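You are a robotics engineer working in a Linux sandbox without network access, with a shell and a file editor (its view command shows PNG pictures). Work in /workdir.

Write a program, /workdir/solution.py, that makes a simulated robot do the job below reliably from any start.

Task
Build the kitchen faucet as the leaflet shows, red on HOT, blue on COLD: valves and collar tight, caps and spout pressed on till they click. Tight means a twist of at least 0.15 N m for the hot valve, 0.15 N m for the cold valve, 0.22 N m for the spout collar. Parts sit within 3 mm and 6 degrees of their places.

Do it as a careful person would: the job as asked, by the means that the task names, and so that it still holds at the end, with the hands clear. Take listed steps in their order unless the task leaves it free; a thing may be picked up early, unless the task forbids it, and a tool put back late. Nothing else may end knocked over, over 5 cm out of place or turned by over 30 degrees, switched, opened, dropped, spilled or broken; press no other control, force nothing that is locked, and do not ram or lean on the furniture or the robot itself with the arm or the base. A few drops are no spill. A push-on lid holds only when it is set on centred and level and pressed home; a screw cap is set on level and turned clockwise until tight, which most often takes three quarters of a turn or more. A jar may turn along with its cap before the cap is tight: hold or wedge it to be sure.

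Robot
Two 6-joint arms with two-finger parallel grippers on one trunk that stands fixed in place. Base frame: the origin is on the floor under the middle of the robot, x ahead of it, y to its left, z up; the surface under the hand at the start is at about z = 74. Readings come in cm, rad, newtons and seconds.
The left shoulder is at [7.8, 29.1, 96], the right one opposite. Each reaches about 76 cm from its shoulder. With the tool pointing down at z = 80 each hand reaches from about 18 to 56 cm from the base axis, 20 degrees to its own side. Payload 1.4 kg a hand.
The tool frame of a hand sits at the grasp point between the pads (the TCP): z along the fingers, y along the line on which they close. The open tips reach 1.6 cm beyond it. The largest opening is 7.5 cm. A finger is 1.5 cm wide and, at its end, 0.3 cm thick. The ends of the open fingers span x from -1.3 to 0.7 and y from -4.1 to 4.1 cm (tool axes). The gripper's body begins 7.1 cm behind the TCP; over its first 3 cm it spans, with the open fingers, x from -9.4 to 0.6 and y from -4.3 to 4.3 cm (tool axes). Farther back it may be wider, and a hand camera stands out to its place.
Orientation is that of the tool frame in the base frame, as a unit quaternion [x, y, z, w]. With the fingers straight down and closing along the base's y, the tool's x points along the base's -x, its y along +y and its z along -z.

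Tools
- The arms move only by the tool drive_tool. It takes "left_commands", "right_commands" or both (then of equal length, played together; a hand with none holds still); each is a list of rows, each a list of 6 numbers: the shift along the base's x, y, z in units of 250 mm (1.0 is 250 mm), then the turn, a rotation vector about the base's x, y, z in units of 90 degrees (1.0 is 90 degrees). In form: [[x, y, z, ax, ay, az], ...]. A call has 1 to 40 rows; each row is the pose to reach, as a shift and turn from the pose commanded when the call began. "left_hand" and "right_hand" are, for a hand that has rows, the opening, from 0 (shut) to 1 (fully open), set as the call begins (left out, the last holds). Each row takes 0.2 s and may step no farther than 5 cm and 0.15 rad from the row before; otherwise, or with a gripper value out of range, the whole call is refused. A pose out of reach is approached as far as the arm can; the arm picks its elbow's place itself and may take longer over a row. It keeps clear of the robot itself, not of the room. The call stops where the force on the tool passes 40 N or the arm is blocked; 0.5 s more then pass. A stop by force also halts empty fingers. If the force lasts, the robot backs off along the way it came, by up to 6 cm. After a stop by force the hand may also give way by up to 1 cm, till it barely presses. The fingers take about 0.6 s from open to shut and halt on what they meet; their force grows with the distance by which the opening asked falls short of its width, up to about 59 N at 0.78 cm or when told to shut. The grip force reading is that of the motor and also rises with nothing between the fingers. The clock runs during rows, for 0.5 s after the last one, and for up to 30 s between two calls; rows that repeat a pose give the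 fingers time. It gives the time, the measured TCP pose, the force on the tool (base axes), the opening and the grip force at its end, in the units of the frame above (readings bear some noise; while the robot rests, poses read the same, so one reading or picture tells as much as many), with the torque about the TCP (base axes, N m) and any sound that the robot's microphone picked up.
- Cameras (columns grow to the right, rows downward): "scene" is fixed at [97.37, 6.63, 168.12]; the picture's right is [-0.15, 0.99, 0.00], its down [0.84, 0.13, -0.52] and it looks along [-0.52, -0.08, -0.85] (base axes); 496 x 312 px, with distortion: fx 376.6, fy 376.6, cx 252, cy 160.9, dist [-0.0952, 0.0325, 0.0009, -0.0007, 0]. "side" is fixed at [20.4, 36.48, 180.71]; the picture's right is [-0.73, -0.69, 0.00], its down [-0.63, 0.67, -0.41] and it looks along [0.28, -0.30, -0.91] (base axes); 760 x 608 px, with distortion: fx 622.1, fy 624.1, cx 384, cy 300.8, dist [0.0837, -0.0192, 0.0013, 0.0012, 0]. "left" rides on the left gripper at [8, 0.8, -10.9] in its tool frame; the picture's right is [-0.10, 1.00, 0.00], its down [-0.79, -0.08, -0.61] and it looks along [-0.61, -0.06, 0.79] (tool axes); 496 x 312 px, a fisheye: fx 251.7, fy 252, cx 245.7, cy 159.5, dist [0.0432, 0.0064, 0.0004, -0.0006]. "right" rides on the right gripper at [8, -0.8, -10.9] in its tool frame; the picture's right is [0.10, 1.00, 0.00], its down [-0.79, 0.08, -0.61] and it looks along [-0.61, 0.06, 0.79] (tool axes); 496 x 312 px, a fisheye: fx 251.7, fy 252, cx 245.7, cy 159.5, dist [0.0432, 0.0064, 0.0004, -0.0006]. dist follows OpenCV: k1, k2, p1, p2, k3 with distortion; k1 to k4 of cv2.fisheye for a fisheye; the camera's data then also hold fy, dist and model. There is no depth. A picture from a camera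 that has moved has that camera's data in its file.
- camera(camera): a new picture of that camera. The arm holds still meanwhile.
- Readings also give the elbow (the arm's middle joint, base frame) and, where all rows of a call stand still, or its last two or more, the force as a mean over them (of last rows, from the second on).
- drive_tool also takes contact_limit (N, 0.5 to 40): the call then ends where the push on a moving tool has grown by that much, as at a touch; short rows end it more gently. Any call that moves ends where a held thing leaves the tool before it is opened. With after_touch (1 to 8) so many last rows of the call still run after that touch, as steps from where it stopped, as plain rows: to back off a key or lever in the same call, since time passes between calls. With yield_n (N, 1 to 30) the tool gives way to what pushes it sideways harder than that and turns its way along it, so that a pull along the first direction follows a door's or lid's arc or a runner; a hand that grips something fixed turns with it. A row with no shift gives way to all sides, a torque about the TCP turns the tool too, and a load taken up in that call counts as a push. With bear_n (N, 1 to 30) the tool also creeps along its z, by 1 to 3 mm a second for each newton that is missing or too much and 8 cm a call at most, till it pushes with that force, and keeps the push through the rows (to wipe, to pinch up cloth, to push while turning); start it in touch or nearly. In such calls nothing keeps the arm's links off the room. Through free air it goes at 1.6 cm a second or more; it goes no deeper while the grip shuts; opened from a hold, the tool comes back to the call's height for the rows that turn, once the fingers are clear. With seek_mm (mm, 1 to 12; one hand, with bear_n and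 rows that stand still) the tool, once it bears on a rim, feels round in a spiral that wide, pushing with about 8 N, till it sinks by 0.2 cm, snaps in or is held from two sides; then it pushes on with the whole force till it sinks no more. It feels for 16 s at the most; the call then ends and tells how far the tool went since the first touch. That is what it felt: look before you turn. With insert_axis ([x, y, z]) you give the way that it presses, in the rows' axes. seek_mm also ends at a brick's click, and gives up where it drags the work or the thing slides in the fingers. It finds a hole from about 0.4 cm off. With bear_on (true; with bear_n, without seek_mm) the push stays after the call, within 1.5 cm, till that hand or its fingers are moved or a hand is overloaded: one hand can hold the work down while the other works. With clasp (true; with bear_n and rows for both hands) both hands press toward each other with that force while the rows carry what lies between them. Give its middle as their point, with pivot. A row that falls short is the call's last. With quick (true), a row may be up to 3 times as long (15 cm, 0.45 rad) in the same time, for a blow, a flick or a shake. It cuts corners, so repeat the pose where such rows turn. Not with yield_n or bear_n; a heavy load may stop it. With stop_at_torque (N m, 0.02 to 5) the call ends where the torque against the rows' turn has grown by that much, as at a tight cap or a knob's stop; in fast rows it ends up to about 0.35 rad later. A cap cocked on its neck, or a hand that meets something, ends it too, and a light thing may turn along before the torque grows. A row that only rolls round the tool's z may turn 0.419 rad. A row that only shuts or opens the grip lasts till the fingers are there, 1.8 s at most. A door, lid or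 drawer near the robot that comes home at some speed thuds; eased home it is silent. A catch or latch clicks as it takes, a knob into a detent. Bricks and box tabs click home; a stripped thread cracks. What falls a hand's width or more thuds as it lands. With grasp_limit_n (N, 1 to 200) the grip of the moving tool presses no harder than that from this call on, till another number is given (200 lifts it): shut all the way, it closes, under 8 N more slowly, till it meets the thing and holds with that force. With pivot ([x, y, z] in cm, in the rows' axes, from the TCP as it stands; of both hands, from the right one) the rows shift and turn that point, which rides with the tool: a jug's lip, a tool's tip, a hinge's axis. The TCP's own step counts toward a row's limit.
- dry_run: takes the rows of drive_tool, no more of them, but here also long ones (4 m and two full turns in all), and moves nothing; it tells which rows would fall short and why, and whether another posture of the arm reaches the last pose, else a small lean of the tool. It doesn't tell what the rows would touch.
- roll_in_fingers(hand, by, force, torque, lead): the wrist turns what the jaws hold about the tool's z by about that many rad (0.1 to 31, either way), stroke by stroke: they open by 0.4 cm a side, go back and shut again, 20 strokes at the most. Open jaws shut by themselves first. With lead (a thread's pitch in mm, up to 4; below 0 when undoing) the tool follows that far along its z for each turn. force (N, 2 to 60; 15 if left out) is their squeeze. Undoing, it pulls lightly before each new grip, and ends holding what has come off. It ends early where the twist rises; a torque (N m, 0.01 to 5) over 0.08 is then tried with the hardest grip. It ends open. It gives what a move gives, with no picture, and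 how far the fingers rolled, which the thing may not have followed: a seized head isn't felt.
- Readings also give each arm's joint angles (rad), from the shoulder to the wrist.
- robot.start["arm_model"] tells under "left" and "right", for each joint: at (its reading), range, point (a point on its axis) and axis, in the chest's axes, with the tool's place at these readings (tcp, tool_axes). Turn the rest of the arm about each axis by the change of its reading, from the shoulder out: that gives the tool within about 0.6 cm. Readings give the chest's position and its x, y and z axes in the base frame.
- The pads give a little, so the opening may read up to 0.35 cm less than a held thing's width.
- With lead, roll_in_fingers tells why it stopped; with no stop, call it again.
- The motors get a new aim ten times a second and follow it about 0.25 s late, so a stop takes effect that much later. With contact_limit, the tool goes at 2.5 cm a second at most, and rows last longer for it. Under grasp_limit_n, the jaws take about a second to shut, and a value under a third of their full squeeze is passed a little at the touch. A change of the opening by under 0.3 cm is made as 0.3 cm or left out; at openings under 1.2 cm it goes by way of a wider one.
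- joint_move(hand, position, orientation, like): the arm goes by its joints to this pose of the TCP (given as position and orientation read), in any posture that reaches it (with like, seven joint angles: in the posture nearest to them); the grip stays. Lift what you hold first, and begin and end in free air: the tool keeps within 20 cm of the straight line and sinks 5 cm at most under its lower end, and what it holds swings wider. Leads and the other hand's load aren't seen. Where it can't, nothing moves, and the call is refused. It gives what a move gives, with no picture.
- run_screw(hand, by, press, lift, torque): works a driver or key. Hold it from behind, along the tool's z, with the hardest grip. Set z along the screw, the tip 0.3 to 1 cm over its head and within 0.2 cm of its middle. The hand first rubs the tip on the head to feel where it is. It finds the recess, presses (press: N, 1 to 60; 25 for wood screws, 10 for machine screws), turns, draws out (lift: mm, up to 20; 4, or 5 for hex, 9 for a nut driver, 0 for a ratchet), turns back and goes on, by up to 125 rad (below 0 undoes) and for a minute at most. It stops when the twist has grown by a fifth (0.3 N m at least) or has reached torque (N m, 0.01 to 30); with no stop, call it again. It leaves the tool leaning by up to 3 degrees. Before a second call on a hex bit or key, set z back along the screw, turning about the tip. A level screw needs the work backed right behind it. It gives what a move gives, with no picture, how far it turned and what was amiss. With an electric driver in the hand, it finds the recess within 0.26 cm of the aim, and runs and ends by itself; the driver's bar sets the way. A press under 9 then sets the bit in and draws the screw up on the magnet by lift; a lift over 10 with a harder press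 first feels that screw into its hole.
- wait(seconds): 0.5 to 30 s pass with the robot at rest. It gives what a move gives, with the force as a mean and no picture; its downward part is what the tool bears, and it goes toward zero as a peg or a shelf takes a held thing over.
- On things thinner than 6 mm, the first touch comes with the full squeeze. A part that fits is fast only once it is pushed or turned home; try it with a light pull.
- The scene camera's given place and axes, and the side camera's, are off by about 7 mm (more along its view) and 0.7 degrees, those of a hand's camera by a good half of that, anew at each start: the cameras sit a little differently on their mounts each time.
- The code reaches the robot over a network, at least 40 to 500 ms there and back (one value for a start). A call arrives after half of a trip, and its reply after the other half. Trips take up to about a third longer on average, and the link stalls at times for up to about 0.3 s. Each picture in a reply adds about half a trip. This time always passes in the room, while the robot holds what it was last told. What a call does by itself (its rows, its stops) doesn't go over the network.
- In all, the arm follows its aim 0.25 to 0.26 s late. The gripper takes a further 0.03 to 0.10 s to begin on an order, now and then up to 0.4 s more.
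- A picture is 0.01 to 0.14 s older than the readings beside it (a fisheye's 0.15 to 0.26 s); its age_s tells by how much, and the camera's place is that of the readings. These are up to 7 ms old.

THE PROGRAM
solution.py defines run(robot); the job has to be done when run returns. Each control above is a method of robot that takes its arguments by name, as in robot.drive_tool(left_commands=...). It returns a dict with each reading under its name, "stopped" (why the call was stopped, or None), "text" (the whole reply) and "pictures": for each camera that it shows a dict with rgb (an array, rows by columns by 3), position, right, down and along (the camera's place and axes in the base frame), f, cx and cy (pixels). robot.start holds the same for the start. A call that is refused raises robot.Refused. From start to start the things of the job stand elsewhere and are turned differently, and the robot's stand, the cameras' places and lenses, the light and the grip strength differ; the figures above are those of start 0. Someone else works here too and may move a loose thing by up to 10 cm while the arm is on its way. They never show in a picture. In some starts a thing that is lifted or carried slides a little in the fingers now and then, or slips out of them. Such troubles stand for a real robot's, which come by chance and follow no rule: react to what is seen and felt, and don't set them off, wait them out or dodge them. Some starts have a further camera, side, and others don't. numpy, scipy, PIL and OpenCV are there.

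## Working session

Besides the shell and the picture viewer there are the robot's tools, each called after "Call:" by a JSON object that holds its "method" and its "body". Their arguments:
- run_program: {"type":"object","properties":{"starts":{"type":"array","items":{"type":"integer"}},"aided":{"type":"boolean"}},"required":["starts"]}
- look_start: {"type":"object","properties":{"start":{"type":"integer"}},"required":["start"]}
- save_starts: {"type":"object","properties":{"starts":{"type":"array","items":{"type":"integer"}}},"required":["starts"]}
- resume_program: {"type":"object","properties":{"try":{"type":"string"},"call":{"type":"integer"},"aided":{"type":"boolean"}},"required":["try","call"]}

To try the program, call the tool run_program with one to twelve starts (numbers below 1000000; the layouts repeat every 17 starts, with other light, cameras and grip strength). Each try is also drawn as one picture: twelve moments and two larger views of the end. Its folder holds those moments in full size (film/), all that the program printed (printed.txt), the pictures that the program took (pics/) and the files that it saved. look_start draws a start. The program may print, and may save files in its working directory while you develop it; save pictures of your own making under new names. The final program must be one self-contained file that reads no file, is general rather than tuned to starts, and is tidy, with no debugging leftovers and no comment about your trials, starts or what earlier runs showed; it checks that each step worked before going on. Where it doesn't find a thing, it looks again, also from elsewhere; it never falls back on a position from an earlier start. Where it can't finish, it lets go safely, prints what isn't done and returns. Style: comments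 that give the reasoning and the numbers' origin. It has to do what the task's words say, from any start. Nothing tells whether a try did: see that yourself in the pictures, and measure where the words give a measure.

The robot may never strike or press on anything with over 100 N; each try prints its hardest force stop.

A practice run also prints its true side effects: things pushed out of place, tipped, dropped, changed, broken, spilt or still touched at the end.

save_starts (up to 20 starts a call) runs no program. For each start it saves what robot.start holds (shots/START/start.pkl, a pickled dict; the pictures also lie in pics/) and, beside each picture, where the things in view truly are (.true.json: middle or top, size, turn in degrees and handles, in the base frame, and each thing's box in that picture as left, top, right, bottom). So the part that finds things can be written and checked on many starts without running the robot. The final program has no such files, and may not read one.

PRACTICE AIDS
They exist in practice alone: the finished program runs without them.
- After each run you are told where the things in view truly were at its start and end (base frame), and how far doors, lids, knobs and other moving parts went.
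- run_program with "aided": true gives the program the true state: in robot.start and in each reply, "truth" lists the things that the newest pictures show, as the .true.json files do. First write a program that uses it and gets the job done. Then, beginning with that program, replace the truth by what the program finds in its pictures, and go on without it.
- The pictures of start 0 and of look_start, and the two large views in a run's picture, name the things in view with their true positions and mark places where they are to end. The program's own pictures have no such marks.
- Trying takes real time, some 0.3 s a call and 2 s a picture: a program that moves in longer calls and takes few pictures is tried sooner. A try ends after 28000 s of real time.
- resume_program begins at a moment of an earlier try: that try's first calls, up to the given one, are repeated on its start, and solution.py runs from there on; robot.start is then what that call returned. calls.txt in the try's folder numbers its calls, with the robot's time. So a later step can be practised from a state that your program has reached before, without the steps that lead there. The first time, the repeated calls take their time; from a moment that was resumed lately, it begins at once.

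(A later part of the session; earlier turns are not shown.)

```bash
cd /workdir; cat src/20_arm.py src/30_plan.py; cat dev/g7.py; cat dev/drops.py
```

```text
# ------------------------------------------------------------------ moving an arm

FULL_OPENING = 7.5
EMPTY = 0.12      # fingers that shut closer than this hold nothing
# Set-up errors of an arm, as one vector: joint zero offsets (degrees), sag of the joints
# under the arm's weight (degrees at full lever), shift (cm) and turn (degrees) of its camera.
OFFSETS, SAG, CAMERA_SHIFT, CAMERA_TURN = slice(0, 6), slice(6, 10), slice(10, 13), slice(13, 16)
ERROR_SPREAD = np.r_[[1.5] * 6, [0.4] * 4, 0.25, 0.25, 0.45, [0.4] * 3]


def joint_errors(q, errors):
    """True minus read joint angles."""
    upper = q[..., 1]
    fore = upper + q[..., 2] - math.pi / 2
    hand = fore + q[..., 3] - math.pi / 2
    # Horizontal levers (cm) of the three links, weighted by the mass that each joint bears.
    r1, r2, r3 = UPPER_ARM * np.sin(upper), 24.5 * np.cos(fore) + 6 * np.sin(fore), -12 * np.sin(hand)
    load = np.stack([(r1 + 0.7 * r2 + 0.3 * r3) / 30, (r2 + 0.5 * r3) / 25, r3 / 12,
                     np.cos(q[..., 4]) * np.cos(hand)], -1)
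    degrees = errors[OFFSETS] + np.zeros_like(q)
    degrees[..., 1:5] += errors[SAG] * load
    return np.radians(degrees)


class Setback(Exception):
    """Something didn't go as planned, and the step has to be taken up anew."""


def heard(reply, sound):
    return any("heard" in line and sound in line for line in reply["text"].splitlines())


class Rig:
    """Makes the robot's calls and keeps its latest readings."""

    def __init__(self, robot):
        self.robot, self.readings = robot, robot.start
        self.clicks = 0          # how often a part has been heard to click home
        self.pops = []           # where the moving hand was when one was heard to come loose
        self.berth = 0.0         # extra room (cm) between the arms, once the robot has found them too close

    def call(self, name, **arguments):
        try:
            reply = getattr(self.robot, name)(**arguments)
        except self.robot.Refused as refusal:
            raise Setback(f"a call was refused: {refusal}") from refusal
        if "clock" in reply:
            self.readings = reply
        self.clicks += heard(reply, "snap") or heard(reply, "click")
        self.berth = min(self.berth + 1.0 * ("meet the other arm" in reply["text"]), 3.0)
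        return reply


class Arm:
    """One arm. Its methods take and give true poses; the readings' errors are dealt with here."""

    def __init__(self, rig, name):
        self.rig, self.name, self.side = rig, name, SIDES[name]
        self.errors, self.fingertips = np.zeros(len(ERROR_SPREAD)), None
        self.aim = self.read_pose()          # the pose last commanded, as the robot reckons it
        self.opening = self.width
        self.held = self.grip = None         # the part in the hand, with its pose in the tool frame, and how it is held
        self.slipped = False                 # whether that part has been felt to leave it
        camera = rig.robot.start["pictures"][name]
        axes = np.array([camera["right"], camera["down"], camera["along"]], float).T
        self.given_mount = inverse(self.aim) @ frame(camera["position"], Rotation.from_matrix(axes).as_rotvec())

    def reading(self, what):
        return self.rig.readings[f"{self.name}_{what}"]

    def read_pose(self):
        return frame(self.reading("position"), Rotation.from_quat(self.reading("orientation")).as_rotvec())

    def to_true(self, T):
        q = solve_joints(self.side, T)[0]
        return forward(self.side, q + joint_errors(q, self.errors))

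    def to_read(self, T):
        q = solve_joints(self.side, T)[0]
        return forward(self.side, q - joint_errors(q, self.errors))

    @property
    def pose(self):
        return self.to_true(self.read_pose())

    @property
    def mount(self):
        """The camera's pose in the tool frame."""
        return self.given_mount @ frame(self.errors[CAMERA_SHIFT], np.radians(self.errors[CAMERA_TURN]))

    @property
    def width(self):
        return self.reading("gripper_width")

    def holding(self):
        """The held part, where it is in the room."""
        return Thing(self.held.shape, self.pose @ self.held.pose)

    def room(self, T):
        """How far (rad) poses are from the arm's limits; 10 cm of stretch count as one rad."""
        q, stretch = solve_joints(self.side, T)
        q = q - joint_errors(q, self.errors)
        inside = np.minimum(q - JOINT_RANGE[:, 0], JOINT_RANGE[:, 1] - q).min(-1)
        return np.minimum(inside, stretch / 10)

    def rows(self, poses):
        steps = (place_of(poses) - place_of(self.aim)) / 25
        return np.c_[steps, rotvec_between(self.aim, poses) / (math.pi / 2)].tolist()

    def send(self, poses, opening=None, **how):
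        """One drive_tool call through these read poses. Tells whether it got to the last."""
        how[f"{self.name}_commands"] = self.rows(poses)
        if opening is not None:
            self.opening = min(opening, FULL_OPENING)
            how[f"{self.name}_hand"] = self.opening / FULL_OPENING
        reply = self.rig.call("drive_tool", **how)
        if self.held is not None and "left the tool" in (reply["stopped"] or ""):
            self.slipped = True
        if heard(reply, "pop"):
            self.rig.pops.append(place_of(self.pose))
        # After a stop or a pose out of reach, the robot goes on from where it is.
        self.aim = self.read_pose() if reply["stopped"] or "out of reach" in reply["text"] else poses[-1]
        return not reply["stopped"] and distance(place_of(self.aim), place_of(poses[-1])) < 1.0

    def drive(self, goals, step=3.0, turn=0.12, rest=0, **how):
        """Go through the true poses in straight lines, by step cm and turn rad a row at most."""
        poses, last = [], self.aim
        for goal in self.to_read(np.reshape(goals, (-1, 4, 4))):
            way, about = place_of(goal) - place_of(last), rotvec_between(last, goal)
            count = max(1, math.ceil(max(np.linalg.norm(way) / step, np.linalg.norm(about) / turn)))
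            poses += [moved(last, way * k / count, about * k / count) for k in range(1, count + 1)]
            last = goal
        poses = np.array(poses + [last] * rest)
        while len(poses):
            # A row's turn is counted from the call's start, so keep that under half a turn.
            too_far = np.linalg.norm(rotvec_between(self.aim, poses[:40]), axis=1) > 2.8
            count = int(np.argmax(too_far)) if too_far.any() else 40
            if not self.send(poses[:count], **how):
                return False
            poses = poses[count:]
        return True

    def hold_still(self, rows, **how):
        return self.send(np.tile(self.aim, (rows, 1, 1)), **how)

    def nudge(self, way, about=(0.0, 0.0, 0.0), **how):
        """Move from the commanded pose, so that the joints' lag is kept as it is."""
        return self.drive(moved(self.to_true(self.aim), way, about), **how)

    def settle(self, goal, within=0.06):
        """Take out the millimetres by which the sticking joints rest off their aim, sideways
        above all. Tells whether the hand is then at the goal, or something holds it off."""
        for _ in range(6):
            way, about = place_of(goal) - place_of(self.pose), rotvec_between(self.pose, goal)
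            if np.linalg.norm(way * [1, 1, 0.4]) < within or distance(place_of(self.aim), place_of(self.read_pose())) > 0.9:
                break
            self.nudge(0.6 * way, 0.6 * about * (np.linalg.norm(about) > 0.015))
        return distance(place_of(self.pose), place_of(goal)) < 0.3


# ------------------------------------------------------------------ keeping clear

class Solid:
    """A box, or a cylinder round its z, given by the pose of its middle and its half sizes."""

    def __init__(self, pose, half, is_round=False):
        self.pose, self.half, self.is_round = pose, np.array(half, float), is_round

    def beyond(self, points):
        """How far the points lie outside along each of its axes."""
        x, y, z = np.abs(self.pose[:3, :3].T @ points.reshape(-1, 3).T - (place_of(self.pose) @ self.pose[:3, :3])[:, None])
        x, y = (np.sqrt(x * x + y * y), 0 * y) if self.is_round else (x, y)
        return [(way - half).reshape(points.shape[:-1]) for way, half in zip((x, y, z), self.half)]

    def gap(self, points):
        x, y, z = self.beyond(points)
        return np.sqrt(sum(np.maximum(way, 0) ** 2 for way in (x, y, z))) + np.minimum(np.maximum(np.maximum(x, y), z), 0)

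    def contains(self, points):
        x, y, z = self.beyond(points)
        return (x < -0.05) & (y < -0.05) & (z < -0.05)

    def edges(self, eye, spacing):
        return np.zeros((0, 12))


def block(pose, half_x, half_y, low, high):
    return Solid(pose @ shift(z=(low + high) / 2), (half_x, half_y, (high - low) / 2))


def drum(pose, radius, low, high):
    return Solid(pose @ shift(z=(low + high) / 2), (radius, radius, (high - low) / 2), True)


def placed(pose, solids):
    """Copies of the solids, carried by pose; none if there is no pose."""
    return [] if pose is None else [Solid(pose @ solid.pose, solid.half, solid.is_round) for solid in solids]


# The shelf that the arms stand on, their shoulders and the mast between them, as the cameras
# show them, with the centimetre or two that the robot keeps away from them.
PLATFORM = block(shift(3.5), 13.6, 45.5, 78.7, 87.6)
TRUNK = [PLATFORM, block(shift(3.5), 14.6, 45.5, 86.5, 88.5), drum(shift(-5.5), 6.0, 86.0, 200.0)] + [
    drum(shift(6.0, 30.0 * side), 6.0, 86.0, 104.0) for side in (-1, 1)]

# A finger is a triangular plate, as the hand's own camera shows it. Rows: tool z, x of its far
# edge, and how far its inner and its outer face lie beyond the pad (cm).
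FINGER = np.array([[1.57, -0.41, 0.0, 0.27], [0.6, -1.26, 0.0, 0.45], [-0.45, -2.23, 0.04, 0.65],
                   [-1.2, -2.93, 0.09, 0.79], [-2.7, -4.33, 0.2, 1.44], [-4.5, -7.5, 0.3, 2.22],
                   [-5.3, -10.0, 0.3, 2.42], [-6.2, -10.0, 0.3, 2.43]])
FINGER_NEAR_EDGE = 0.67
TIP = FINGER[0, 0]


def hand_shape(side, opening):
    """The gripper as groups of balls (x, y, z, radius) in its tool frame: tips, fingers, body, camera."""
    rows = []
    for z, far, _, thick in FINGER:
        across = np.linspace(far, FINGER_NEAR_EDGE, 2 + int(-far / 1.6))
        rows.append([(x, sign * (opening / 2 + thick), z, 0) for x in across for sign in (-1, 1)]
                    + [(x, sign * opening / 2, z, 0) for x in across[[0, -1]] for sign in (-1, 1)])
    body = [(x, y, -8.3, 1.3) for x in np.linspace(-8.4, -0.6, 5) for y in (-3.1, -1, 1, 3.1)]
    motor = [(-4.4, 0, z, 3.0) for z in (-11, -14, -17, -20)]
    camera = [(x, 0.4 * side, -12, 0.6) for x in (0, 2, 4, 6)] + [(8.7, 0.8 * side, -11.8, 1.7)]
    return [np.array(group, float) for group in (rows[0], rows[1], sum(rows[2:5], []), sum(rows[5:], body), motor, camera)]


def lowest_tip(side, opening, tool):
    """The height of the fingertips' lowest corner."""
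    return carry(tool, hand_shape(side, opening)[0][:, :3])[:, 2].min()


WRIST_BALLS = np.array([[3.0, 0, 0, 3.4], [6.0, 0, 0, 3.4], [4.0, 0, 4.0, 3.4], [0, 0, 7.4, 4.5]])
FOREARM_BALLS = np.array([[0.0, 0, 0, 4.5]] + [[x, 0, 6.0, 3.5] for x in (6, 10, 14, 18, 22)])


def arm_solids(arm, tool):
    """An arm at this tool pose as an obstacle, with the 2 cm that the robot keeps between its arms."""
    side, q = arm.side, solve_joints(arm.side, tool)[0]
    links = [block(tool @ shift(-3.0), 6.0, 6.5, -7.0, 3.0), block(tool @ shift(0.5), 12.0, 6.3, -15.0, -5.0),
             drum(tool @ shift(-4.4), 5.0, -25.0, -7.0), block(wrist_link(side, q) @ shift(2.5), 9.0, 5.5, -5.5, 13.0),
             block(forearm_link(side, q) @ shift(11.0), 17.0, 5.5, -2.0, 11.5), block(upper_link(side, q), 6.5, 6.5, 0.0, UPPER_ARM)]
    return [Solid(link.pose, link.half + arm.rig.berth, link.is_round) for link in links]


def gaps(arm, poses, opening, solids, load=None):
    """Least distance, up to 3 cm, of the arm and its load (balls in the tool frame) to each solid, at each pose.

    The fingers' ends are meant to come close to things, so their distances count severalfold."""
    q = solve_joints(arm.side, poses)[0]
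    groups = [(poses, balls, scale) for balls, scale in zip(hand_shape(arm.side, opening), (3.5, 2, 1, 1, 1, 1))]
    groups += [(wrist_link(arm.side, q), WRIST_BALLS, 1), (forearm_link(arm.side, q), FOREARM_BALLS, 1)]
    groups += [] if load is None else [(poses, load, 1)]
    result = np.full((len(poses), len(solids)), 3.0)
    for frames, balls, scale in groups:
        middle = balls[:, :3].mean(0)
        size = (np.linalg.norm(balls[:, :3] - middle, axis=1) + balls[:, 3]).max()
        middles = carry(frames, [middle])[:, 0]
        for k, solid in enumerate(solids):
            near = solid.gap(middles) < size + 3 / scale
            if near.any():
                gap = (solid.gap(carry(frames[near], balls[:, :3])) - balls[:, 3]).min(1)
                result[near, k] = np.minimum(result[near, k], gap * scale)
    return result


def strain(arm, poses, opening, solids, margin=1.2):
    """What speaks against each pose: 0 if all is margin away, some units if tight, infinite if out of reach."""
    room = arm.room(poses)
    cost = np.full(room.shape, np.inf)
    able = room > 0.04
    gap = gaps(arm, poses[able], opening, solids)
    cost[able] = ((np.maximum(margin - gap, 0) ** 2).sum(1) + 20 * np.maximum(0.3 - gap, 0).sum(1)
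                  + 10 * np.maximum(0.3 - room[able], 0) ** 2)
    return cost


def detours(arm, start, goal, laden):
    """Lists of poses that a way from start to goal may pass, the plainest first."""
    def lifted(T, height, reach=99):
        out = place_of(T)[:2] - arm_base(arm.side)[:2]
        return shift(*-unit(out) * max(0.0, np.linalg.norm(out) - reach), max(0.0, height - T[2, 3])) @ T

    # Up, across and down; where that isn't enough, the arm is drawn in and the hand drawn back as well.
    for back, reach, height in itertools.product((0.0, 6.0), (99, 40, 28), (0, 81, 85, 89, 93, 98, 104, 112)):
        first, last = backed(start, back), backed(goal, back)
        yield [first, lifted(first, height, reach), lifted(last, height, reach), last]
    # A load may also go round things, and stay low till it is near its goal.
    halfway = forward(arm.side, solve_joints(arm.side, np.array([start, goal]))[0].mean(0))
    across = np.cross(UP, place_of(goal) - place_of(start))
    for aside, height in itertools.product((0.0, 0.15, -0.15, 0.3, -0.3, 0.5, -0.5) * laden, start[2, 3] + np.array([0, 2, 4, 6.5, 9])):
        middle = halfway.copy()
        middle[:3, 3] = np.r_[((place_of(start) + place_of(goal)) / 2 + aside * across)[:2], height]
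        back = (place_of(middle) - place_of(goal)) * [1, 1, 0]
        near = shift(*unit(back) * min(np.linalg.norm(back), 11.0)) @ goal
        end = [raised(near, height - goal[2, 3]), near] if height < goal[2, 3] - 2 else [lifted(goal, height)]
        yield [lifted(start, height), middle] + end


def route(arm, start, goal, solids, load=None, hazard=None):
    """Poses from start to goal along the first detour that is clear, or else the clearest one,
    and how much room is lacking on it (cm). Between its corners the joints turn evenly.
    With a load, the detours are tried in the order of their hazard(places of the load)."""
    ends, limits = solve_joints(arm.side, np.array([start, goal]))[0], (JOINT_RANGE + [0.1, -0.1]).T
    limits[0, 2] = FOREARM_BEND + 0.45      # at full stretch the arm lags far, and its force can't be reckoned

    def within_limits(q):
        low, high = limits + joint_errors(q, arm.errors)
        low, high = np.minimum(low, ends.min(0)), np.maximum(high, ends.max(0))
        # Shoulder and wrist make up for a further bend of the elbow, so that the hand only draws in.
        return np.clip(q + max(low[2] - q[2], 0.0) * np.array([0, -0.5, 1, -0.5, 0, 0]), low, high)

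    def way(detour):
        corners = [ends[0], *map(within_limits, solve_joints(arm.side, np.array(detour))[0]), ends[1]]
        legs = [np.linspace(a, b, 2 + int(np.abs(b - a).max() / 0.04))[1:] for a, b in zip(corners, corners[1:])]
        return forward(arm.side, np.concatenate(legs))

    ways, best = map(way, detours(arm, start, goal, load is not None)), None
    if load is not None:
        ways = sorted(ways, key=lambda poses: hazard(carry(poses, [load[:, :3].mean(0)])[:, 0]))
    for poses in ways:
        gap = gaps(arm, np.r_[poses, [start, goal]], arm.opening, solids, load)
        # The ends may be tight; the need for room grows with the distance from them.
        needs = [np.minimum(tight, 0.5) + 0.3 * (np.linalg.norm(place_of(poses) - place_of(T), axis=1)
                                                 + 10 * angle_between(T, poses))[:, None] for T, tight in zip((start, goal), gap[-2:])]
        lack = (np.minimum(np.minimum(*needs), 2.2) - gap[:-2]).max()
        lack += 5 * max(0.0, (np.minimum(gap[-2:].min(0), 0.4) - gap[:-2]).max() - 0.2)      # a touch is worse still
        if best is None or lack < best[1] - 0.1:
            best = poses, lack
        if lack < 0.1:
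            break
    return thinned(start, best[0]), best[1]


def thinned(start, poses):
    """Leave out poses while the steps stay under 3.4 cm and 0.135 rad, which one row can do."""
    kept, last = [], start
    for pose, following in zip(poses, poses[1:]):
        if distance(place_of(last), place_of(following)) > 3.4 or angle_between(last, following) > 0.135:
            kept.append(pose)
            last = pose
    return np.array(kept + [poses[-1]])

# the whole job; about half of the parts are let go on their way, to practise the recovery
FRESH[0]=True; MAXWHOLE[0]=6
RNG=np.random.default_rng(START); DROP={s:RNG.random()<0.55 and s.kind is not SPOUT for s in STEPS}; _go=Job.go
def go(s,arm,goal,*a,**k):
    if arm.held is not None and s.current is not None and arm.held.shape is s.current.kind and DROP[s.current] and CTX[0]!='lay_aside':
        DROP[s.current]=False
        pts=carry(arm.held.pose,HANDLING[arm.held.shape].points[::3]); poses,lack=route(arm,arm.pose,goal,s.solids(arm),np.c_[pts,np.full(len(pts),.3)],s.scene.hazard)
        n=max(1,min(len(poses)-1,int(len(poses)*RNG.uniform(0.1,0.95))))
        arm.drive(poses[:n],step=1.8,turn=.14); arm.hold_still(3,opening=min(arm.width+2.5,7.5)); arm.slipped=True
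        log('dev drop at',arm.holding().middle); raise Setback('dev drop '+s.current.name)
    return _go(s,arm,goal,*a,**k)
Job.go=go
run=guarded(run)
import glob,re,sys
import numpy as np
FAU=[(53.5,0),(48.5,0),(38.5,-5),(43.5,-5),(43.5,5),(53.5,-5),(53.5,5),(43.5,-5),(38.5,5),(53.5,5),(48.5,5),(53.5,0),(53.5,5),(53.5,-5),(43.5,0),(43.5,0),(53.5,5)]
for f in sorted(sum([glob.glob(f'/workdir/runs/{r}_*/log.txt') for r in sys.argv[1:]],[])):
    L=open(f).read().split('\n'); i=int(f.split('start')[1].split('/')[0])
    for k,l in enumerate(L):
        if '>> Setback' in l and 'left the tool' in l:
            ph=[x.split()[2] for x in L[k-3:k] if 'SETBACK' in x]
            for m in L[k+1:k+6]:
                g=re.search(r"search pic \d+ for (\[.*?\]) near \[(.*?)\].*truth (\[.*)",m)
                if g:
                    near=np.array(g[2].split(),float); T=eval(g[3]); t=min(T,key=lambda t:np.hypot(*(np.array(t[1][:2])-near[:2]))) if T else None
                    print(f.split('/')[-2],ph,g[1],'from',near,'edge %.0f'%(near[0]-FAU[i%17][0]+27.5),'to',t and t[1],t and t[2],'dist %.0f'%np.hypot(*(np.array(t[1][:2])-near[:2])) if t else ''); break
```

```bash
cd /workdir; cat dv.py; cat dev/h.py; cat src/50_faucet.py | head -50
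```

```text
# dev helpers on top of the src modules
import glob,pickle,json,types,time,sys
from tl import st,tr,save,grid,lab,big
for _f in sorted(glob.glob('/workdir/src/*.py')): exec(compile(open(_f).read(),_f,'exec'))
np.set_printoptions(precision=2,suppress=True,linewidth=170)
class FakeRobot:
    def __init__(s,start): s.start=start
def arms_of(start):
    rig=Rig(FakeRobot(start)); return rig,{n:Arm(rig,n) for n in SIDES}
def pic_of(arms,rec):
    a=arms[rec['cam']]; a.rig.readings=rec['r']; p=Picture(a,rec['pic']); p.truth=rec.get('truth'); p.tag=rec.get('tag'); p.n=rec.get('n'); return p
def dots(im,uv,s,col=(255,0,255),r=1.0):
    for u in ((np.asarray(uv).reshape(-1,2)+.5)*s-.5):
        if abs(u).max()<5000: cv2.circle(im,tuple(np.round(u*16).astype(int).tolist()),int(16*r),col,-1,cv2.LINE_AA,4)
def recs(d): return [pickle.load(open(f,'rb')) for f in sorted(glob.glob(glob.glob(f'/workdir/runs/{d}')[0]+'/snap*.pkl'))]
def load(d):
    R=recs(d); rig,A=arms_of(st(int(d.split('start')[1])%17)); return A,[pic_of(A,r) for r in R]
def overlay(p,pieces,pose,s=2,others=(),im=None,col=(255,0,255)):
    if im is None: im=big(p.rgb,s)
    eye=carry(inverse(pose),place_of(p.pose)); sp=3*min(25,distance(place_of(p.pose),place_of(pose)))/252
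    rows=np.concatenate([q.edges(eye,sp) for q in pieces]); rows=rows[~hidden(eye,rows[:,:3],pieces)]
    P=carry(pose,rows[:,:3]); P=P[~hidden(place_of(p.pose),P,others)]; dots(im,p.project(P),s,col); return im
def crop(im,p,pt,s,h=40):
    u,v=np.round((p.project(np.array(pt,float))+.5)*s).astype(int); h=int(h*s)
    return cv2.getRectSubPix(im,(2*h,2*h),(float(u),float(v)))
def calib(A,P,start=None):
    for a in A.values(): find_fingertips(a,[p for p in P if p.arm is a and p.tag=='table'])
    f=spot_faucet([p for p in P if p.tag=='table']) if start is None else start
    S=Scene(f[0][1]); F=S.faucet
    F.fits=[x for x in [Thing(FAUCET,g).fit(p,.7,.05) for p,g in f] if x.support>.45]; mis=calibrate(F)
    for it in range(3):
        for p in P: p.reckon()
        F.fits=[x for x in [F.fit(p,(.5,.25,.15)[it],(.025,.015,.01)[it]) for p in P] if x.support>.45 and x.count>80]; mis=calibrate(F)
    for p in P: p.reckon()
    return S,mis
def zoom(p,pieces,pose,pt,h=30,size=330,others=(),both=False):
    s=size/2/h; c=p.project(np.array(pt,float)); M=np.array([[s,0,size/2-s*c[0]],[0,s,size/2-s*c[1]]])
    im=cv2.warpAffine(p.rgb,M,(size,size),flags=cv2.INTER_CUBIC); raw=im.copy()
    if pieces:
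        eye=carry(inverse(pose),place_of(p.pose)); sp=2*distance(place_of(p.pose),pt)/252
        rows=np.concatenate([q.edges(eye,sp) for q in pieces]); rows=rows[~hidden(eye,rows[:,:3],pieces)]
        P=carry(pose,rows[:,:3]); P=P[~hidden(place_of(p.pose),P,others)]; dots(im,p.project(P)@M[:,:2].T+M[:,2],1,(255,0,255),1.1)
    return np.hstack([raw,im]) if both else im
def tpose(t):
    c=t['centre']; L=t['size'][2]
    if t['tilt']>60: return shift(*c)@spin(Z,math.radians(t['yaw']))@spin(Y,math.pi/2)@shift(z=-L/2)
    return shift(c[0],c[1],t['foot_top_z'][0])@spin(Z,math.radians(t['yaw']))
def refload(i):
    FXY,CAL=pickle.load(open('/workdir/v/ref.pkl','rb')); R=recs(f'018_start{i}'); rig,A=arms_of(st(i))
    for h in A: A[h].errors=CAL[i][h]
    return shift(*FXY[i]),A,[pic_of(A,r) for r in R]
def mosaic(P,T,hx,hy,z,k=.1,pw=8):
    x,y=np.meshgrid(np.arange(hx,-hx,-k),np.arange(hy,-hy,-k),indexing='ij'); Q=carry(T,np.dstack([x,y,0*x+z])); num=den=0
    for p in P:
        uv=p.project(Q); w=sample(p.free,uv)*(30/np.linalg.norm(Q-place_of(p.pose),axis=-1))**pw; num=num+sample(p.smooth,uv)*w[...,None]; den=den+w
    return (num/(den[...,None]+1e-6)).astype(np.uint8)
def truths(P):
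    out=[]
    for p in P:
        for t in p.truth or []:
            if not any(o['name']==t['name'] and distance(o['centre'],t['centre'])<1 for o in out): out.append(t)
    return out
KN={'jumper washer':WASHER,'hot valve':HOT_VALVE,'cold valve':COLD_VALVE,'valve shroud':SHROUD,'cross handle':HANDLE,'hot index cap':HOT_CAP,'cold index cap':COLD_CAP,'spout seal':SEAL,'spout collar':COLLAR,'swan neck spout':SPOUT}
BY={k.name:k for k in PARTS}
def detload(i):
    E,F,sb,vb,lf,L=pickle.load(open(f'/workdir/v/det{i}.pkl','rb')); R=[r for r in recs(f'018_start{i}') if r['tag']!='narrow']; rig,A=arms_of(st(i))
    for h in A: A[h].errors,A[h].fingertips=E[h]
    S=Scene(F); S.spout_board,S.valve_board,S.leaflet=sb,vb,lf; S.loose=[Thing(BY[n],T) for n,T,r in L]
    S.G=F@inverse(shift(*pickle.load(open('/workdir/v/ref.pkl','rb'))[0][i]))
    return S,A,[pic_of(A,r) for r in R]
def show(q,h=None,size=240,n=3,both=False):
    return [lab(zoom(f.picture,q.shape.pieces,f.pose,q.middle,h=h or 1.25*q.shape.size*252/distance(place_of(f.picture.pose),q.middle),size=size,others=f.picture.own_hand,both=both),f'{q.shape.name} {f.support:.2f}') for f in q.fits[:n]]
FAU={i:v for i,v in enumerate([(53.5,0),(48.5,0),(38.5,-5),(43.5,-5),(43.5,5),(53.5,-5),(53.5,5),(43.5,-5),(38.5,5),(53.5,5),(48.5,5),(53.5,0),(53.5,5),(53.5,-5),(43.5,0),(43.5,0),(53.5,5)])}
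def true_thing(t):
    k=KN[t['name']]; c=np.array(t['centre'])
    if k is SPOUT: return Thing(k,shift(*c[:2],c[2]-8.55)@spin(Z,math.radians(t['yaw']+90))@shift(5.5))
    tilt=math.radians(t['tilt']); R=spin(Z,math.radians(t['yaw']))@spin(Y,tilt)
    return Thing(k,shift(*c)@R@shift(*-k.middle))
def true_scene(i):
    rig,A=arms_of(st(i)); S=Scene(shift(*FAU[i])); T=tr(i)
    if i<12:
        D,_,P=detload(i); Gi=inverse(D.G); S.leaflet=Gi@D.leaflet; S.spout_board=Gi@D.spout_board; S.valve_board=Gi@D.valve_board
        for t in truths(P):
            if not any(o['name']==t['name'] and distance(o['centre'],t['centre'])<1 for o in T): T.append(t)
    else:
        S.leaflet=shift(FAU[i][0]+18,FAU[i][1]+5)
        for t in T:
            if t['name']=='valve board': S.valve_board=shift(*t['centre'][:2])@spin(Z,math.radians(t['yaw']+90))
            if 'swan' in t['name']: S.spout_board=raised(true_thing(t).pose,-75)@inverse(SOCKET); S.spout_board[2,3]=0
    S.loose=[true_thing(t) for t in T if t['name'] in KN]
    if i<12:
        for q in S.loose:
            c=[o for o in D.loose if o.shape is q.shape and distance(carry(Gi,o.middle),q.middle)<1.3]
            if c and (not upright(q.pose) or q.shape is SEAL): q.pose=shift(*(q.middle-carry(Gi,c[0].middle)))@Gi@c[0].pose
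    return S,A
def snap(run,n):
    "picture n of a harness run, with the state it was taken in"
    d=glob.glob(f'/workdir/runs/{run}')[0]; r=pickle.load(open(f'{d}/snap{n:04d}.pkl','rb')); r['pic']['rgb']=cv2.imdecode(r['pic']['rgb'],1)
    i=int(d.split('start')[1]); s=st(i%17)
    if i>=17 and os.path.exists(d+'/start.pkl'): s=pickle.load(open(d+'/start.pkl','rb'))
    rig,A=arms_of(s); D=r['state']
    for h in A: A[h].errors,A[h].fingertips=D['cal'][h]; A[h].held=D['held'][h] and Thing(BY[D['held'][h][0]],D['held'][h][1])
    p=pic_of(A,r); p.A=A; p.r=r['r']; p.call=r['call']; p.S=None
    if D['scene']:
        F,sb,vb,lf,L,B,h=D['scene']; S=p.S=Scene(F); S.spout_board,S.valve_board,S.leaflet,S.hot_is_left=sb,vb,lf,h
        S.loose=[Thing(BY[n],T) for n,T in L]; S.built=[Thing(BY[n],T) for n,T in B]; p.G=F@inverse(shift(*FAU[i%17]))
    return p
def sheet(run,ns,name='s',cols=4,s=1):
    ims=[]
    for n in ns:
        p=snap(run,n); ims.append(lab(cv2.resize(p.rgb,None,fx=s,fy=s,interpolation=cv2.INTER_AREA if s<1 else cv2.INTER_CUBIC),f'{n} {p.arm.name} {p.tag} {p.r["clock"]:.0f}'))
    save(grid(ims,cols),name)
import os
def trace(run):
    f=open(glob.glob(f'/workdir/runs/{run}')[0]+'/trace.pkl','rb'); out=[]
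    while True:
        try: out.append(pickle.load(f))
        except Exception: return out
def job_of(p):
    j=Job.__new__(Job); j.arms=list(p.A.values()); j.rig=p.arm.rig; j.scene=p.S; j.unseen=[]; j.shunned=[]; j.daring=0; j.current=None
    for a in j.arms:
        a.aim=a.read_pose(); a.opening=a.width
        if a.held: a.grip=HANDLING[a.held.shape].grips[0]
    return j
def set_state(j,t):
    "put a trace entry's readings into a job"
    r=dict(j.rig.readings); h=t['arm']; r[h+'_position']=place_of(t['read']).tolist(); r[h+'_orientation']=Rotation.from_matrix(t['read'][:3,:3]).as_quat().tolist(); r[h+'_gripper_width']=t['w']; j.rig.readings=r
    return [a for a in j.arms if a.name==h][0]

# ---------------------------------------------------------------- dev harness
import os,pickle,time,traceback,resource
np.set_printoptions(precision=2,suppress=True,linewidth=200)
START=int(os.getcwd().split('start')[-1]); LOG=open('log.txt','w',buffering=1)
NAMES={'jumper washer':WASHER,'hot valve':HOT_VALVE,'cold valve':COLD_VALVE,'valve shroud':SHROUD,'cross handle':HANDLE,'hot index cap':HOT_CAP,'cold index cap':COLD_CAP,'spout seal':SEAL,'spout collar':COLLAR,'swan neck spout':SPOUT}
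BY={k.name:k for k in PARTS}
FAU=[(53.5,0),(48.5,0),(38.5,-5),(43.5,-5),(43.5,5),(53.5,-5),(53.5,5),(43.5,-5),(38.5,5),(53.5,5),(48.5,5),(53.5,0),(53.5,5),(53.5,-5),(43.5,0),(43.5,0),(53.5,5)][START%17]
SEEN={}; J=None; NP=[0]; NC=[0]; TRUTH=[[]]; CTX=['']
def log(*a): LOG.write(f"[{NC[0]} {J.rig.readings['clock']:.0f}s] "+' '.join(str(x) for x in a)+'\n')
def pack(t): return t and (t.shape.name,t.pose)
def state(j):
    s=j.scene
    return dict(cal={a.name:(a.errors,a.fingertips) for a in j.arms},held={a.name:pack(a.held) for a in j.arms},scene=s and (s.faucet.pose,s.spout_board,s.valve_board,s.leaflet,[pack(q) for q in s.loose],[pack(q) for q in s.built],s.hot_is_left))
def restore(j,d):
    for a in j.arms: a.errors,a.fingertips=d['cal'][a.name]
    F,sb,vb,lf,L,B,h=d['scene']; s=j.scene=Scene(F); s.spout_board,s.valve_board,s.leaflet,s.hot_is_left=sb,vb,lf,h
    s.loose=[Thing(BY[n],T) for n,T in L]; [setattr(q,'rating',.9) for q in s.loose]; s.built=[Thing(BY[n],T) for n,T in B]
def versus(q):
    "estimate minus truth of the middle, in the true frame"
    G=shift(*FAU)@inverse(J.scene.faucet.pose); m=carry(G,q.middle); c=[t for t in TRUTH[0] if NAMES.get(t['name']) is q.shape]
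    if not c: return 'no truth'
    t=min(c,key=lambda t:distance(t['centre'],m)); return f"err {m-t['centre']} tilt {math.degrees(math.acos(np.clip(q.pose[2,2],-1,1))):.0f}/{t['tilt']} true {t['centre']} yaw {t['yaw']}"
_call=Rig.call
def call(s,name,**k):
    r=_call(s,name,**k); NC[0]+=1
    if name=='camera':
        NP[0]+=1; TRUTH[0]=r.get('truth') or []; SEEN.update({(t['name'],k):t for t in TRUTH[0] if t['name'] in NAMES for k in [[u for u in TRUTH[0] if u['name']==t['name']].index(t)]}); p=dict(r['pictures'][k['camera']]); p['rgb']=cv2.imencode('.png',p['rgb'])[1]
        pickle.dump(dict(cam=k['camera'],tag=CTX[0],n=NP[0],call=NC[0],pic=p,r={a:b for a,b in s.readings.items() if a not in('pictures','text','arm_model','truth')},truth=r.get('truth'),state=state(J)),open(f'snap{NP[0]:04d}.pkl','wb'))
    else:
        x=[l for l in r['text'].split('\n') if 'heard' in l or 'reach' in l]
        if x or (r['stopped'] and 'asked' not in r['stopped']): log('   !',r['stopped'],*[l[:200] for l in x])
    return r
Rig.call=call
def traced(cls,name,show):
    f=getattr(cls,name)
    def g(s,*a,**k):
        old=CTX[0]; CTX[0]=name
        try: r=f(s,*a,**k)
        except Setback as e: log('  ',name,'SETBACK',e); raise
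        finally: CTX[0]=old
        x=show(s,r,*a,**k)
        if x: log('  ',name,x)
        return r
    setattr(cls,name,g)
def tl(T): return round(math.degrees(math.acos(np.clip(-T[2,2],-1,1))))
def sup(q): return ' '.join(f'{f.support:.2f}/{f.count}' for f in q.fits)
def names(L): return [(q.shape.name,round(float(q.rating),2),np.round(q.middle,1).tolist()) for q in L]
traced(Job,'next_move',lambda s,m,part,step,*a,**k: f"{part.shape.name} "+('NONE' if m.arm is None else f"{m.arm.name} grip {HANDLING[part.shape].grips.index(m.grip)} cost {m.cost:.1f} tilt {tl(m.pick)}>{tl(m.put)} from {part.middle} rest {None if m.rest is None else (place_of(m.rest),upright(m.rest))}"))
traced(Job,'inspect',lambda s,r,part,arm: f"pic {NP[0]} {r[0].rating:.2f} {sup(r[0])} moved {r[0].middle-part.middle} {versus(r[0])}")
_search=Job.search; WHOLE=[0]; MAXWHOLE=[2]
def search(s,p,near=None,**k):
    if near is None and NP[0]>40:
        WHOLE[0]+=1
        if WHOLE[0]>MAXWHOLE[0]: raise Defeat('dev: too many searches')
    before=list(s.scene.loose); m=[x.name for x in s.scene.missing()]; CTX[0]='search'; _search(s,p,near,**k)
    log(f"   search pic {NP[0]} for {m} near {near} {k} found {names([q for q in s.scene.loose if q not in before])} truth",[(t['name'],t['centre'],t['tilt']) for t in SEEN.values() if NAMES[t['name']].name in m])
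Job.search=search
traced(Job,'take',lambda s,r,m,part,p: f"pic {NP[0]} {SUP[0][-1]} width {m.arm.width} force {m.arm.reading('grasp_force')} hold {place_of(m.arm.held.pose)}")
traced(Job,'set_down',lambda s,r,*a: 'ok')
traced(Job,'lay_aside',lambda s,r,*a: 'ok')
traced(Job,'measure',lambda s,r,arm,step,**k: f"pic {NP[0]} d {r:.2f} off {s.sideways(arm,step)[:2]} z {arm.holding().pose[2,3]:.2f} hold {place_of(arm.held.pose)} {SUP[0][-1-bool(k.get('may_have_slid')):]} {versus(arm.holding())}")
traced(Job,'check',lambda s,r,arm,step,p=None: f"pic {NP[0]} {'BLIND ' if p is None else ''}{r[1]} rating {r[0].rating:.2f} {sup(r[0])} off {place_of(r[0].pose)-place_of(s.goal(step,step.release if step.twist else step.seated))} {versus(Thing(step.kind,r[0].pose))}")
traced(Job,'strokes',lambda s,r,*a: f"{r[0].name} {np.array(r[1:])}")
traced(Job,'screw',lambda s,r,*a: f"tight")
traced(Job,'insert',lambda s,r,*a: None)
traced(Job,'holds_twist',lambda s,r,arm,c,t: f"{r} need {t:.2f} {TR[-6:]}")
traced(Job,'approach',lambda s,r,arm,g: not r and f"FAILED {place_of(arm.pose)-place_of(g)}")
SUP=[[]]; TR=[]; _loc=Thing.located
def located(s,*a,**k):
    r=_loc(s,*a,**k); SUP[0]=(SUP[0]+[sup(r)])[-4:]; return r
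Thing.located=located
TRACE=open('trace.pkl','wb'); SINK=[None]; _send=Arm.send
def send(s,poses,**k):
    a0=s.aim; r=_send(s,poses,**k)
    pickle.dump(dict(n=NC[0],ctx=CTX[0],arm=s.name,a0=a0,aim=poses[-1],rows=len(poses),k=k,ok=r,read=s.read_pose(),true=s.pose,q=s.reading('joint angles'),f=s.reading('force'),t=s.reading('ft_torque'),w=s.width,clock=s.rig.readings['clock']),TRACE); TRACE.flush()
    TR.append(s.reading('ft_torque')[2])
    if SINK[0] is not None: SINK[0].append(f"{zof(s):.2f}/{s.reading('force')[2]:.0f}")
    if 'stop_at_torque' in k: STROKES.append(f"{'' if r else '!'}{s.reading('ft_torque')[2]:.2f}/{s.reading('force')[2]:.0f}/{s.pose[2,3]:.2f}/{s.width}")
    return r
STROKES=[]; _screw=Job.screw
def screw(s,*a):
    try: return _screw(s,*a)
    finally: log('     strokes',*STROKES); STROKES.clear()
Job.screw=screw
def zof(a): return a.holding().pose[2,3] if a.held else carry(a.pose,[.13,0,TIP])[2]
Arm.send=send; _sink=Job.sink
def sink(s,arm,depth,push,*a,**k):
    SINK[0]=[f"{zof(arm):.2f}/{arm.reading('force')[2]:.0f}"]
    try: return _sink(s,arm,depth,push,*a,**k)
    finally: log(f'   sink {depth:.2f} {push}',*(SINK[0] if len(SINK[0])<14 else SINK[0][:3]+['..']+SINK[0][-10:]),'' if arm.held is None else f'foot {place_of(inverse(s.scene.faucet.pose)@arm.holding().pose)[:2]}'); SINK[0]=None
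Job.sink=sink; _do=Job.do
def do(s,step): log('STEP',step.name); return _do(s,step)
Job.do=do
_print=print
def print(*a): log('>>',*a); _print(*[str(x)[:90] for x in a])
_survey=Job.survey; FRESH=[False]
def survey(j):
    f=f'/workdir/v/cache{START}.pkl'
    if os.path.exists(f) and not FRESH[0]: return restore(j,pickle.load(open(f,'rb')))
    _survey(j); log('survey',NP[0],'faucet',j.scene.faucet.pose[:2,3]-FAU,j.scene.hot_is_left,'missing',[k.name for k in j.scene.missing()],'cpu',round(time.process_time()))
    log('loose',[(q.shape.name,round(float(q.rating),2)) for q in j.scene.loose])
    pickle.dump(state(j),open(f,'wb'))
Job.survey=survey; _init=Job.__init__
def init(j,robot):
    global J
    pickle.dump(dict(robot.start),open('start.pkl','wb')); _init(j,robot); J=j
Job.__init__=init
def begin(robot): j=Job(robot); j.survey(); return j
def guarded(f):
    def run(robot):
        try: f(robot)
        except Exception: x=traceback.format_exc(); log(x); _print(x[-200:])
        log('END cpu',round(time.process_time()),'MB',resource.getrusage(0).ru_maxrss//1024,'pics',NP[0])
    return run
traced(Job,'ease_down',lambda s,r,step,seal: f"{r.name} high {-unit(seal.pose[:3,2]*[1,1,0])} tool y {r.pose[:3,1]} tilt {tl(r.pose)}")
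_press=Job.press
def press(s,arm,push):
    SINK[0]=[f"{zof(arm):.2f}/{arm.reading('force')[2]:.0f}"]; c=s.rig.clicks
    try: return _press(s,arm,push)
    finally: log(f'   press {push} click {s.rig.clicks-c}',*(SINK[0] if len(SINK[0])<16 else SINK[0][:4]+['..']+SINK[0][-11:]),f'foot {place_of(inverse(s.scene.faucet.pose)@arm.holding().pose)[:2]}'); SINK[0]=None
Job.press=press
_sq=Job.square_up
def square_up(s,step,spout):
    _tl=Job.try_looks
    def tlk(s,*a):
        y=math.degrees(heading((inverse(s.goal(step,0))@spout.pose)[:,0])); r=_tl(s,*a)
        log('   square: believed',round(y,1),'pics',NP[0],'truth',[(t['yaw'],t['centre']) for t in TRUTH[0] if 'swan' in t['name']]); return r
    Job.try_looks=tlk; CTX[0]='square'
    try: return _sq(s,step,spout)
    finally: Job.try_looks=_tl; log('   square end',round(math.degrees(heading((inverse(s.goal(step,0))@spout.pose)[:,0])),1),SUP[0][-1])
Job.square_up=square_up


# ------------------------------------------------------------------ the faucet's base

# Sizes (cm) were measured in pictures. The faucet's frame lies on the floor under its middle,
# with x pointing away from the robot, so heights in it are those of the base frame.
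BLOCK_TOP, DECK_TOP, SEAT_TOP, POST_TOP = 77.05, 78.4, 80.3, 80.6
SEAT_Y, BAND_HEIGHT = 10.15, 79.2
BLOCK = Prism([(5, 15), (-5, 15), (-5, -15), (5, -15)], 74.35, BLOCK_TOP, WOOD)
DECK = block(np.eye(4), 3.0, 13.0, BLOCK_TOP, DECK_TOP)
SEAT = [(1.56, DECK_TOP, BRASS), (1.61, SEAT_TOP, BRASS), (1.04, SEAT_TOP, BORE), (1.04, DECK_TOP)]
POST = [(0.89, DECK_TOP, BRASS), (0.89, POST_TOP - 0.17, BRASS), (0.72, POST_TOP, BRASS), (0.58, POST_TOP, BORE), (0, POST_TOP)]
PIPES = [Lathe(SEAT, shift(y=SEAT_Y)), Lathe(SEAT, shift(y=-SEAT_Y)), Lathe(POST)]
# Seen from above: a frame of wood round the pale deck, two brass seats, and the table round it.
FAUCET_PATTERN = np.concatenate([
    patch(4.75, 14.75, 77.0, WOOD, 1.0, hole=(3.25, 13.25)), patch(2.0, 7.5, 78.5, PALE, 0.5),
    patch(2.0, 7.5, 78.5, WOOD, -0.5), patch(8.0, 18.0, 77.0, WOOD, -0.7, hole=(6.5, 16.5))]
    + [patch(1.25, 1.25, 80.0, BRASS, 0.4, at=(0, y)) for y in (SEAT_Y, -SEAT_Y)])
FAUCET = Shape([BLOCK, DECK] + PIPES, (0, 0, DECK_TOP), 22.0)


def spot_faucet(pictures):
    """Where each picture, taken as its camera's place was read, shows the faucet: (picture, pose).

    The cameras are off by some centimetres each, so the pictures first vote for a region."""
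    yaws = np.radians(np.arange(-24, 25, 3))
    views = [Overview([picture], (10, -50), (85, 50), cell=0.5) for picture in pictures]
    scores = np.array([[view.match(FAUCET_PATTERN, yaw) for yaw in yaws] for view in views])
    votes = sum(cv2.dilate(np.maximum(score, 0) ** 2, np.ones((15, 15))) for score in scores.max(1))
    votes = cv2.GaussianBlur(votes, (0, 0), 4)
    grid = views[0].grid
    near = np.linalg.norm(grid - grid.reshape(-1, 2)[votes.argmax()], axis=-1) < 6
    found = []
    for picture, score in zip(pictures, scores * near):
        k, i, j = np.unravel_index(score.argmax(), score.shape)
        if score[k, i, j] > 0.7:
            found.append((picture, shift(*grid[i, j]) @ spin(Z, yaws[k])))
    return found


def find_fingertips(arm, pictures):
    """Where the camera sees the middle between the open fingertips, in its own frame."""
    blend = copy.copy(pictures[0])
    blend.rgb = np.median([picture.rgb for picture in pictures], axis=0)   # a calm background
    blend.plain, blend.own_hand = np.full_like(blend.plain, 255), []
    hand = Thing(Shape([Fingers(FULL_OPENING)], (0, 0, 0), 7.0), blend.tool)
    fit = Fit(hand, blend, blend.pose @ shift(z=11.0), spread_of((0.25, 0.25, 0.45), 0.008))
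    if fit.support > 0.6:
        arm.fingertips = carry(inverse(blend.pose) @ fit.pose, [0, 0, TIP])
```

```bash
cd /workdir; python3 - 028 029 031 032 < dev/drops.py | cut -c1-200
```

```text
028_start17 ['insert'] ['hot valve'] from [48.14  9.56 90.01] edge 22 to [37.7, 16.7, 75.3] 90 dist 13
028_start17 ['insert'] ['handle'] from [51.22 22.32 91.6 ] edge 25 to [51.2, 26.3, 75.3] 12 dist 4
028_start18 ['take'] ['cold cap'] from [41.28 20.41 77.59] edge 20 to [41.9, 18.4, 74.8] 0 dist 2
028_start21 ['insert'] ['hot cap'] from [44.3  15.19 90.55] edge 28 to [47.0, 23.9, 75.0] 87 dist 9
028_start21 ['take'] ['collar'] from [54.3  22.01 78.75] edge 38 to [58.1, 21.7, 75.7] 90 dist 4
028_start28 ['insert'] ['washer'] from [50.05 13.68 91.22] edge 24 to [53.4, 10.2, 80.2] 0 dist 5
028_start29 ['take'] ['cold valve'] from [30.19 14.96 78.75] edge 4 to [27.9, 14.0, 75.3] 90 dist 2
028_start29 ['insert'] ['shroud'] from [46.22 13.74 92.26] edge 20 to [44.4, 2.9, 76.6] 0 dist 11
028_start30 ['insert'] ['washer'] from [52.4  11.03 86.16] edge 26 to [59.0, 13.8, 75.4] 0 dist 7
028_start30 ['set_down'] ['washer'] from [37.42 -4.98 83.91] edge 11 to [30.7, -0.5, 75.4] 0 dist 8
028_start31 ['insert'] ['handle'] from [ 35.99 -21.71  88.6 ] edge 20 to [29.1, -26.5, 74.8] 0 dist 8
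028_start32 ['insert'] ['handle'] from [27.94 -8.76 93.48] edge 12 to [25.8, -15.5, 74.8] 0 dist 7
029_start34 ['insert'] ['cold valve'] from [36.04 10.43 83.17] edge 10 to [44.4, 4.2, 75.3] 90 dist 10
029_start35 ['insert'] ['collar'] from [38.26 -0.5  87.9 ] edge 17 to [34.4, 7.5, 75.7] 90 dist 9
029_start35 ['set_down'] ['collar'] from [26.8  11.93 87.71] edge 6 to [16.7, 35.9, 1.7] 90 dist 26
029_start38 ['insert'] ['shroud'] from [33.76  0.71 91.05] edge 18 to [18.4, 0.4, 76.1] 89 dist 15
029_start38 ['insert'] ['handle'] from [29.12 14.97 85.41] edge 13 to [30.1, 14.2, 74.8] 0 dist 1
029_start39 ['set_down'] ['cold valve', 'hot cap'] from [32.4  -7.19 90.83] edge 6 to [33.0, 3.6, 77.3] 0 dist 11
029_start39 ['insert'] ['cold valve', 'hot cap'] from [36.19  0.63 86.54] edge 10 to [34.7, 2.5, 77.3] 0 dist 2
029_start39 ['insert'] ['cold valve'] from [34.35  1.81 86.03] edge 8 to [34.6, 2.4, 77.3] 0 dist 1
029_start41 ['take'] ['handle'] from [ 51.96 -16.    77.62] edge 36 to [52.0, -14.1, 74.8] 0 dist 2
029_start42 ['set_down'] ['cold valve'] from [42.68 46.02 82.63] edge 32 to [47.1, 50.4, 75.3] 90 dist 6
029_start42 ['set_down'] ['cold valve'] from [31.37 22.5  95.16] edge 20 to [48.0, 30.0, 75.3] 90 dist 18
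029_start42 ['insert'] ['collar'] from [34.37  1.85 86.43] edge 23 to [28.7, -0.6, 76.4] 0 dist 6
029_start42 ['insert'] ['collar'] from [31.31  1.63 87.58] edge 20 to [28.5, 0.4, 76.4] 0 dist 3
031_start64 ['take'] ['seal'] from [42.52  0.8  76.98] edge 17 to [44.2, 1.4, 74.2] 0 dist 2
031_start66 ['insert'] ['seal'] from [38.3  -0.72 85.41] edge 22 to [34.9, -1.0, 74.2] 180 dist 3
031_start70 ['set_down'] ['hot valve'] from [25.38 16.59 80.14] edge 14 to [19.7, 14.5, 75.3] 90 dist 6
031_start70 ['set_down'] ['hot valve'] from [23.8   8.63 88.28] edge 13 to [31.5, 2.3, 75.3] 90 dist 10
031_start70 ['set_down'] ['cold valve'] from [47.19  7.08 86.85] edge 36 to [51.0, 3.4, 75.3] 90 dist 5
031_start70 ['take'] ['cold valve'] from [30.69 17.25 78.38] edge 20 to [30.2, 18.0, 75.3] 90 dist 1
031_start72 ['insert'] ['hot valve'] from [34.12 22.72 84.64] edge 18 to [28.0, 19.9, 75.3] 90 dist 7
032_start77 ['insert'] ['washer'] from [38.88 43.45 81.09] edge 13 to [38.1, 43.9, 75.4] 0 dist 1
032_start77 ['insert'] ['washer'] from [50.71 28.7  84.  ] edge 25 to [50.8, 30.0, 75.4] 0 dist 1
032_start78 ['take'] ['washer'] from [31.92 41.31 78.13] edge 11 to [29.5, 39.6, 74.6] 106 dist 3
032_start78 ['insert'] ['shroud'] from [40.47 21.09 82.56] edge 19 to [40.3, 23.1, 76.1] 90 dist 2
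032_start81 ['set_down'] ['hot valve'] from [ 52.2  -10.59  83.52] edge 26 to [56.5, -9.8, 79.7] 90 dist 4
032_start82 ['set_down'] ['hot valve'] from [44.27  3.76 85.25] edge 28 to [45.4, 3.5, 80.1] 79 dist 1
032_start85 ['insert'] ['cold valve'] from [36.03  9.87 83.45] edge 10 to [39.4, 13.1, 75.3] 90 dist 5
032_start85 ['insert'] ['cold valve'] from [40.89 15.04 85.59] edge 15 to [44.0, 20.0, 75.3] 90 dist 6
```

```bash
cd /workdir; grep -n "passed its limit\|met something\|doesn't sit\|out of reach" runs/032_start{78,79,80,83,86}/log.txt | grep -v SETBACK | cut -c1-220
```

```text
runs/032_start79/log.txt:51:[335 512s] >> Setback: the fingers met something on their way to the cold valve
runs/032_start79/log.txt:143:[940 1394s]    ! stopped in row 1 (right hand): the force on the tool passed its limit at 40 N (the readings are from after the stop); the commanded pose is now the measured one
runs/032_start80/log.txt:74:[351 574s] >> Setback: the fingers met something on their way to the hot valve
runs/032_start80/log.txt:204:[1198 1867s] >> Setback: the cold cap doesn't sit well
runs/032_start80/log.txt:221:[1267 1956s]    ! stopped in row 2 (right hand): the force on the tool passed its limit at 40 N (the readings are from after the stop); the commanded pose is now the measured one
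runs/032_start83/log.txt:39:[205 338s] >> Setback: the washer is out of reach
```

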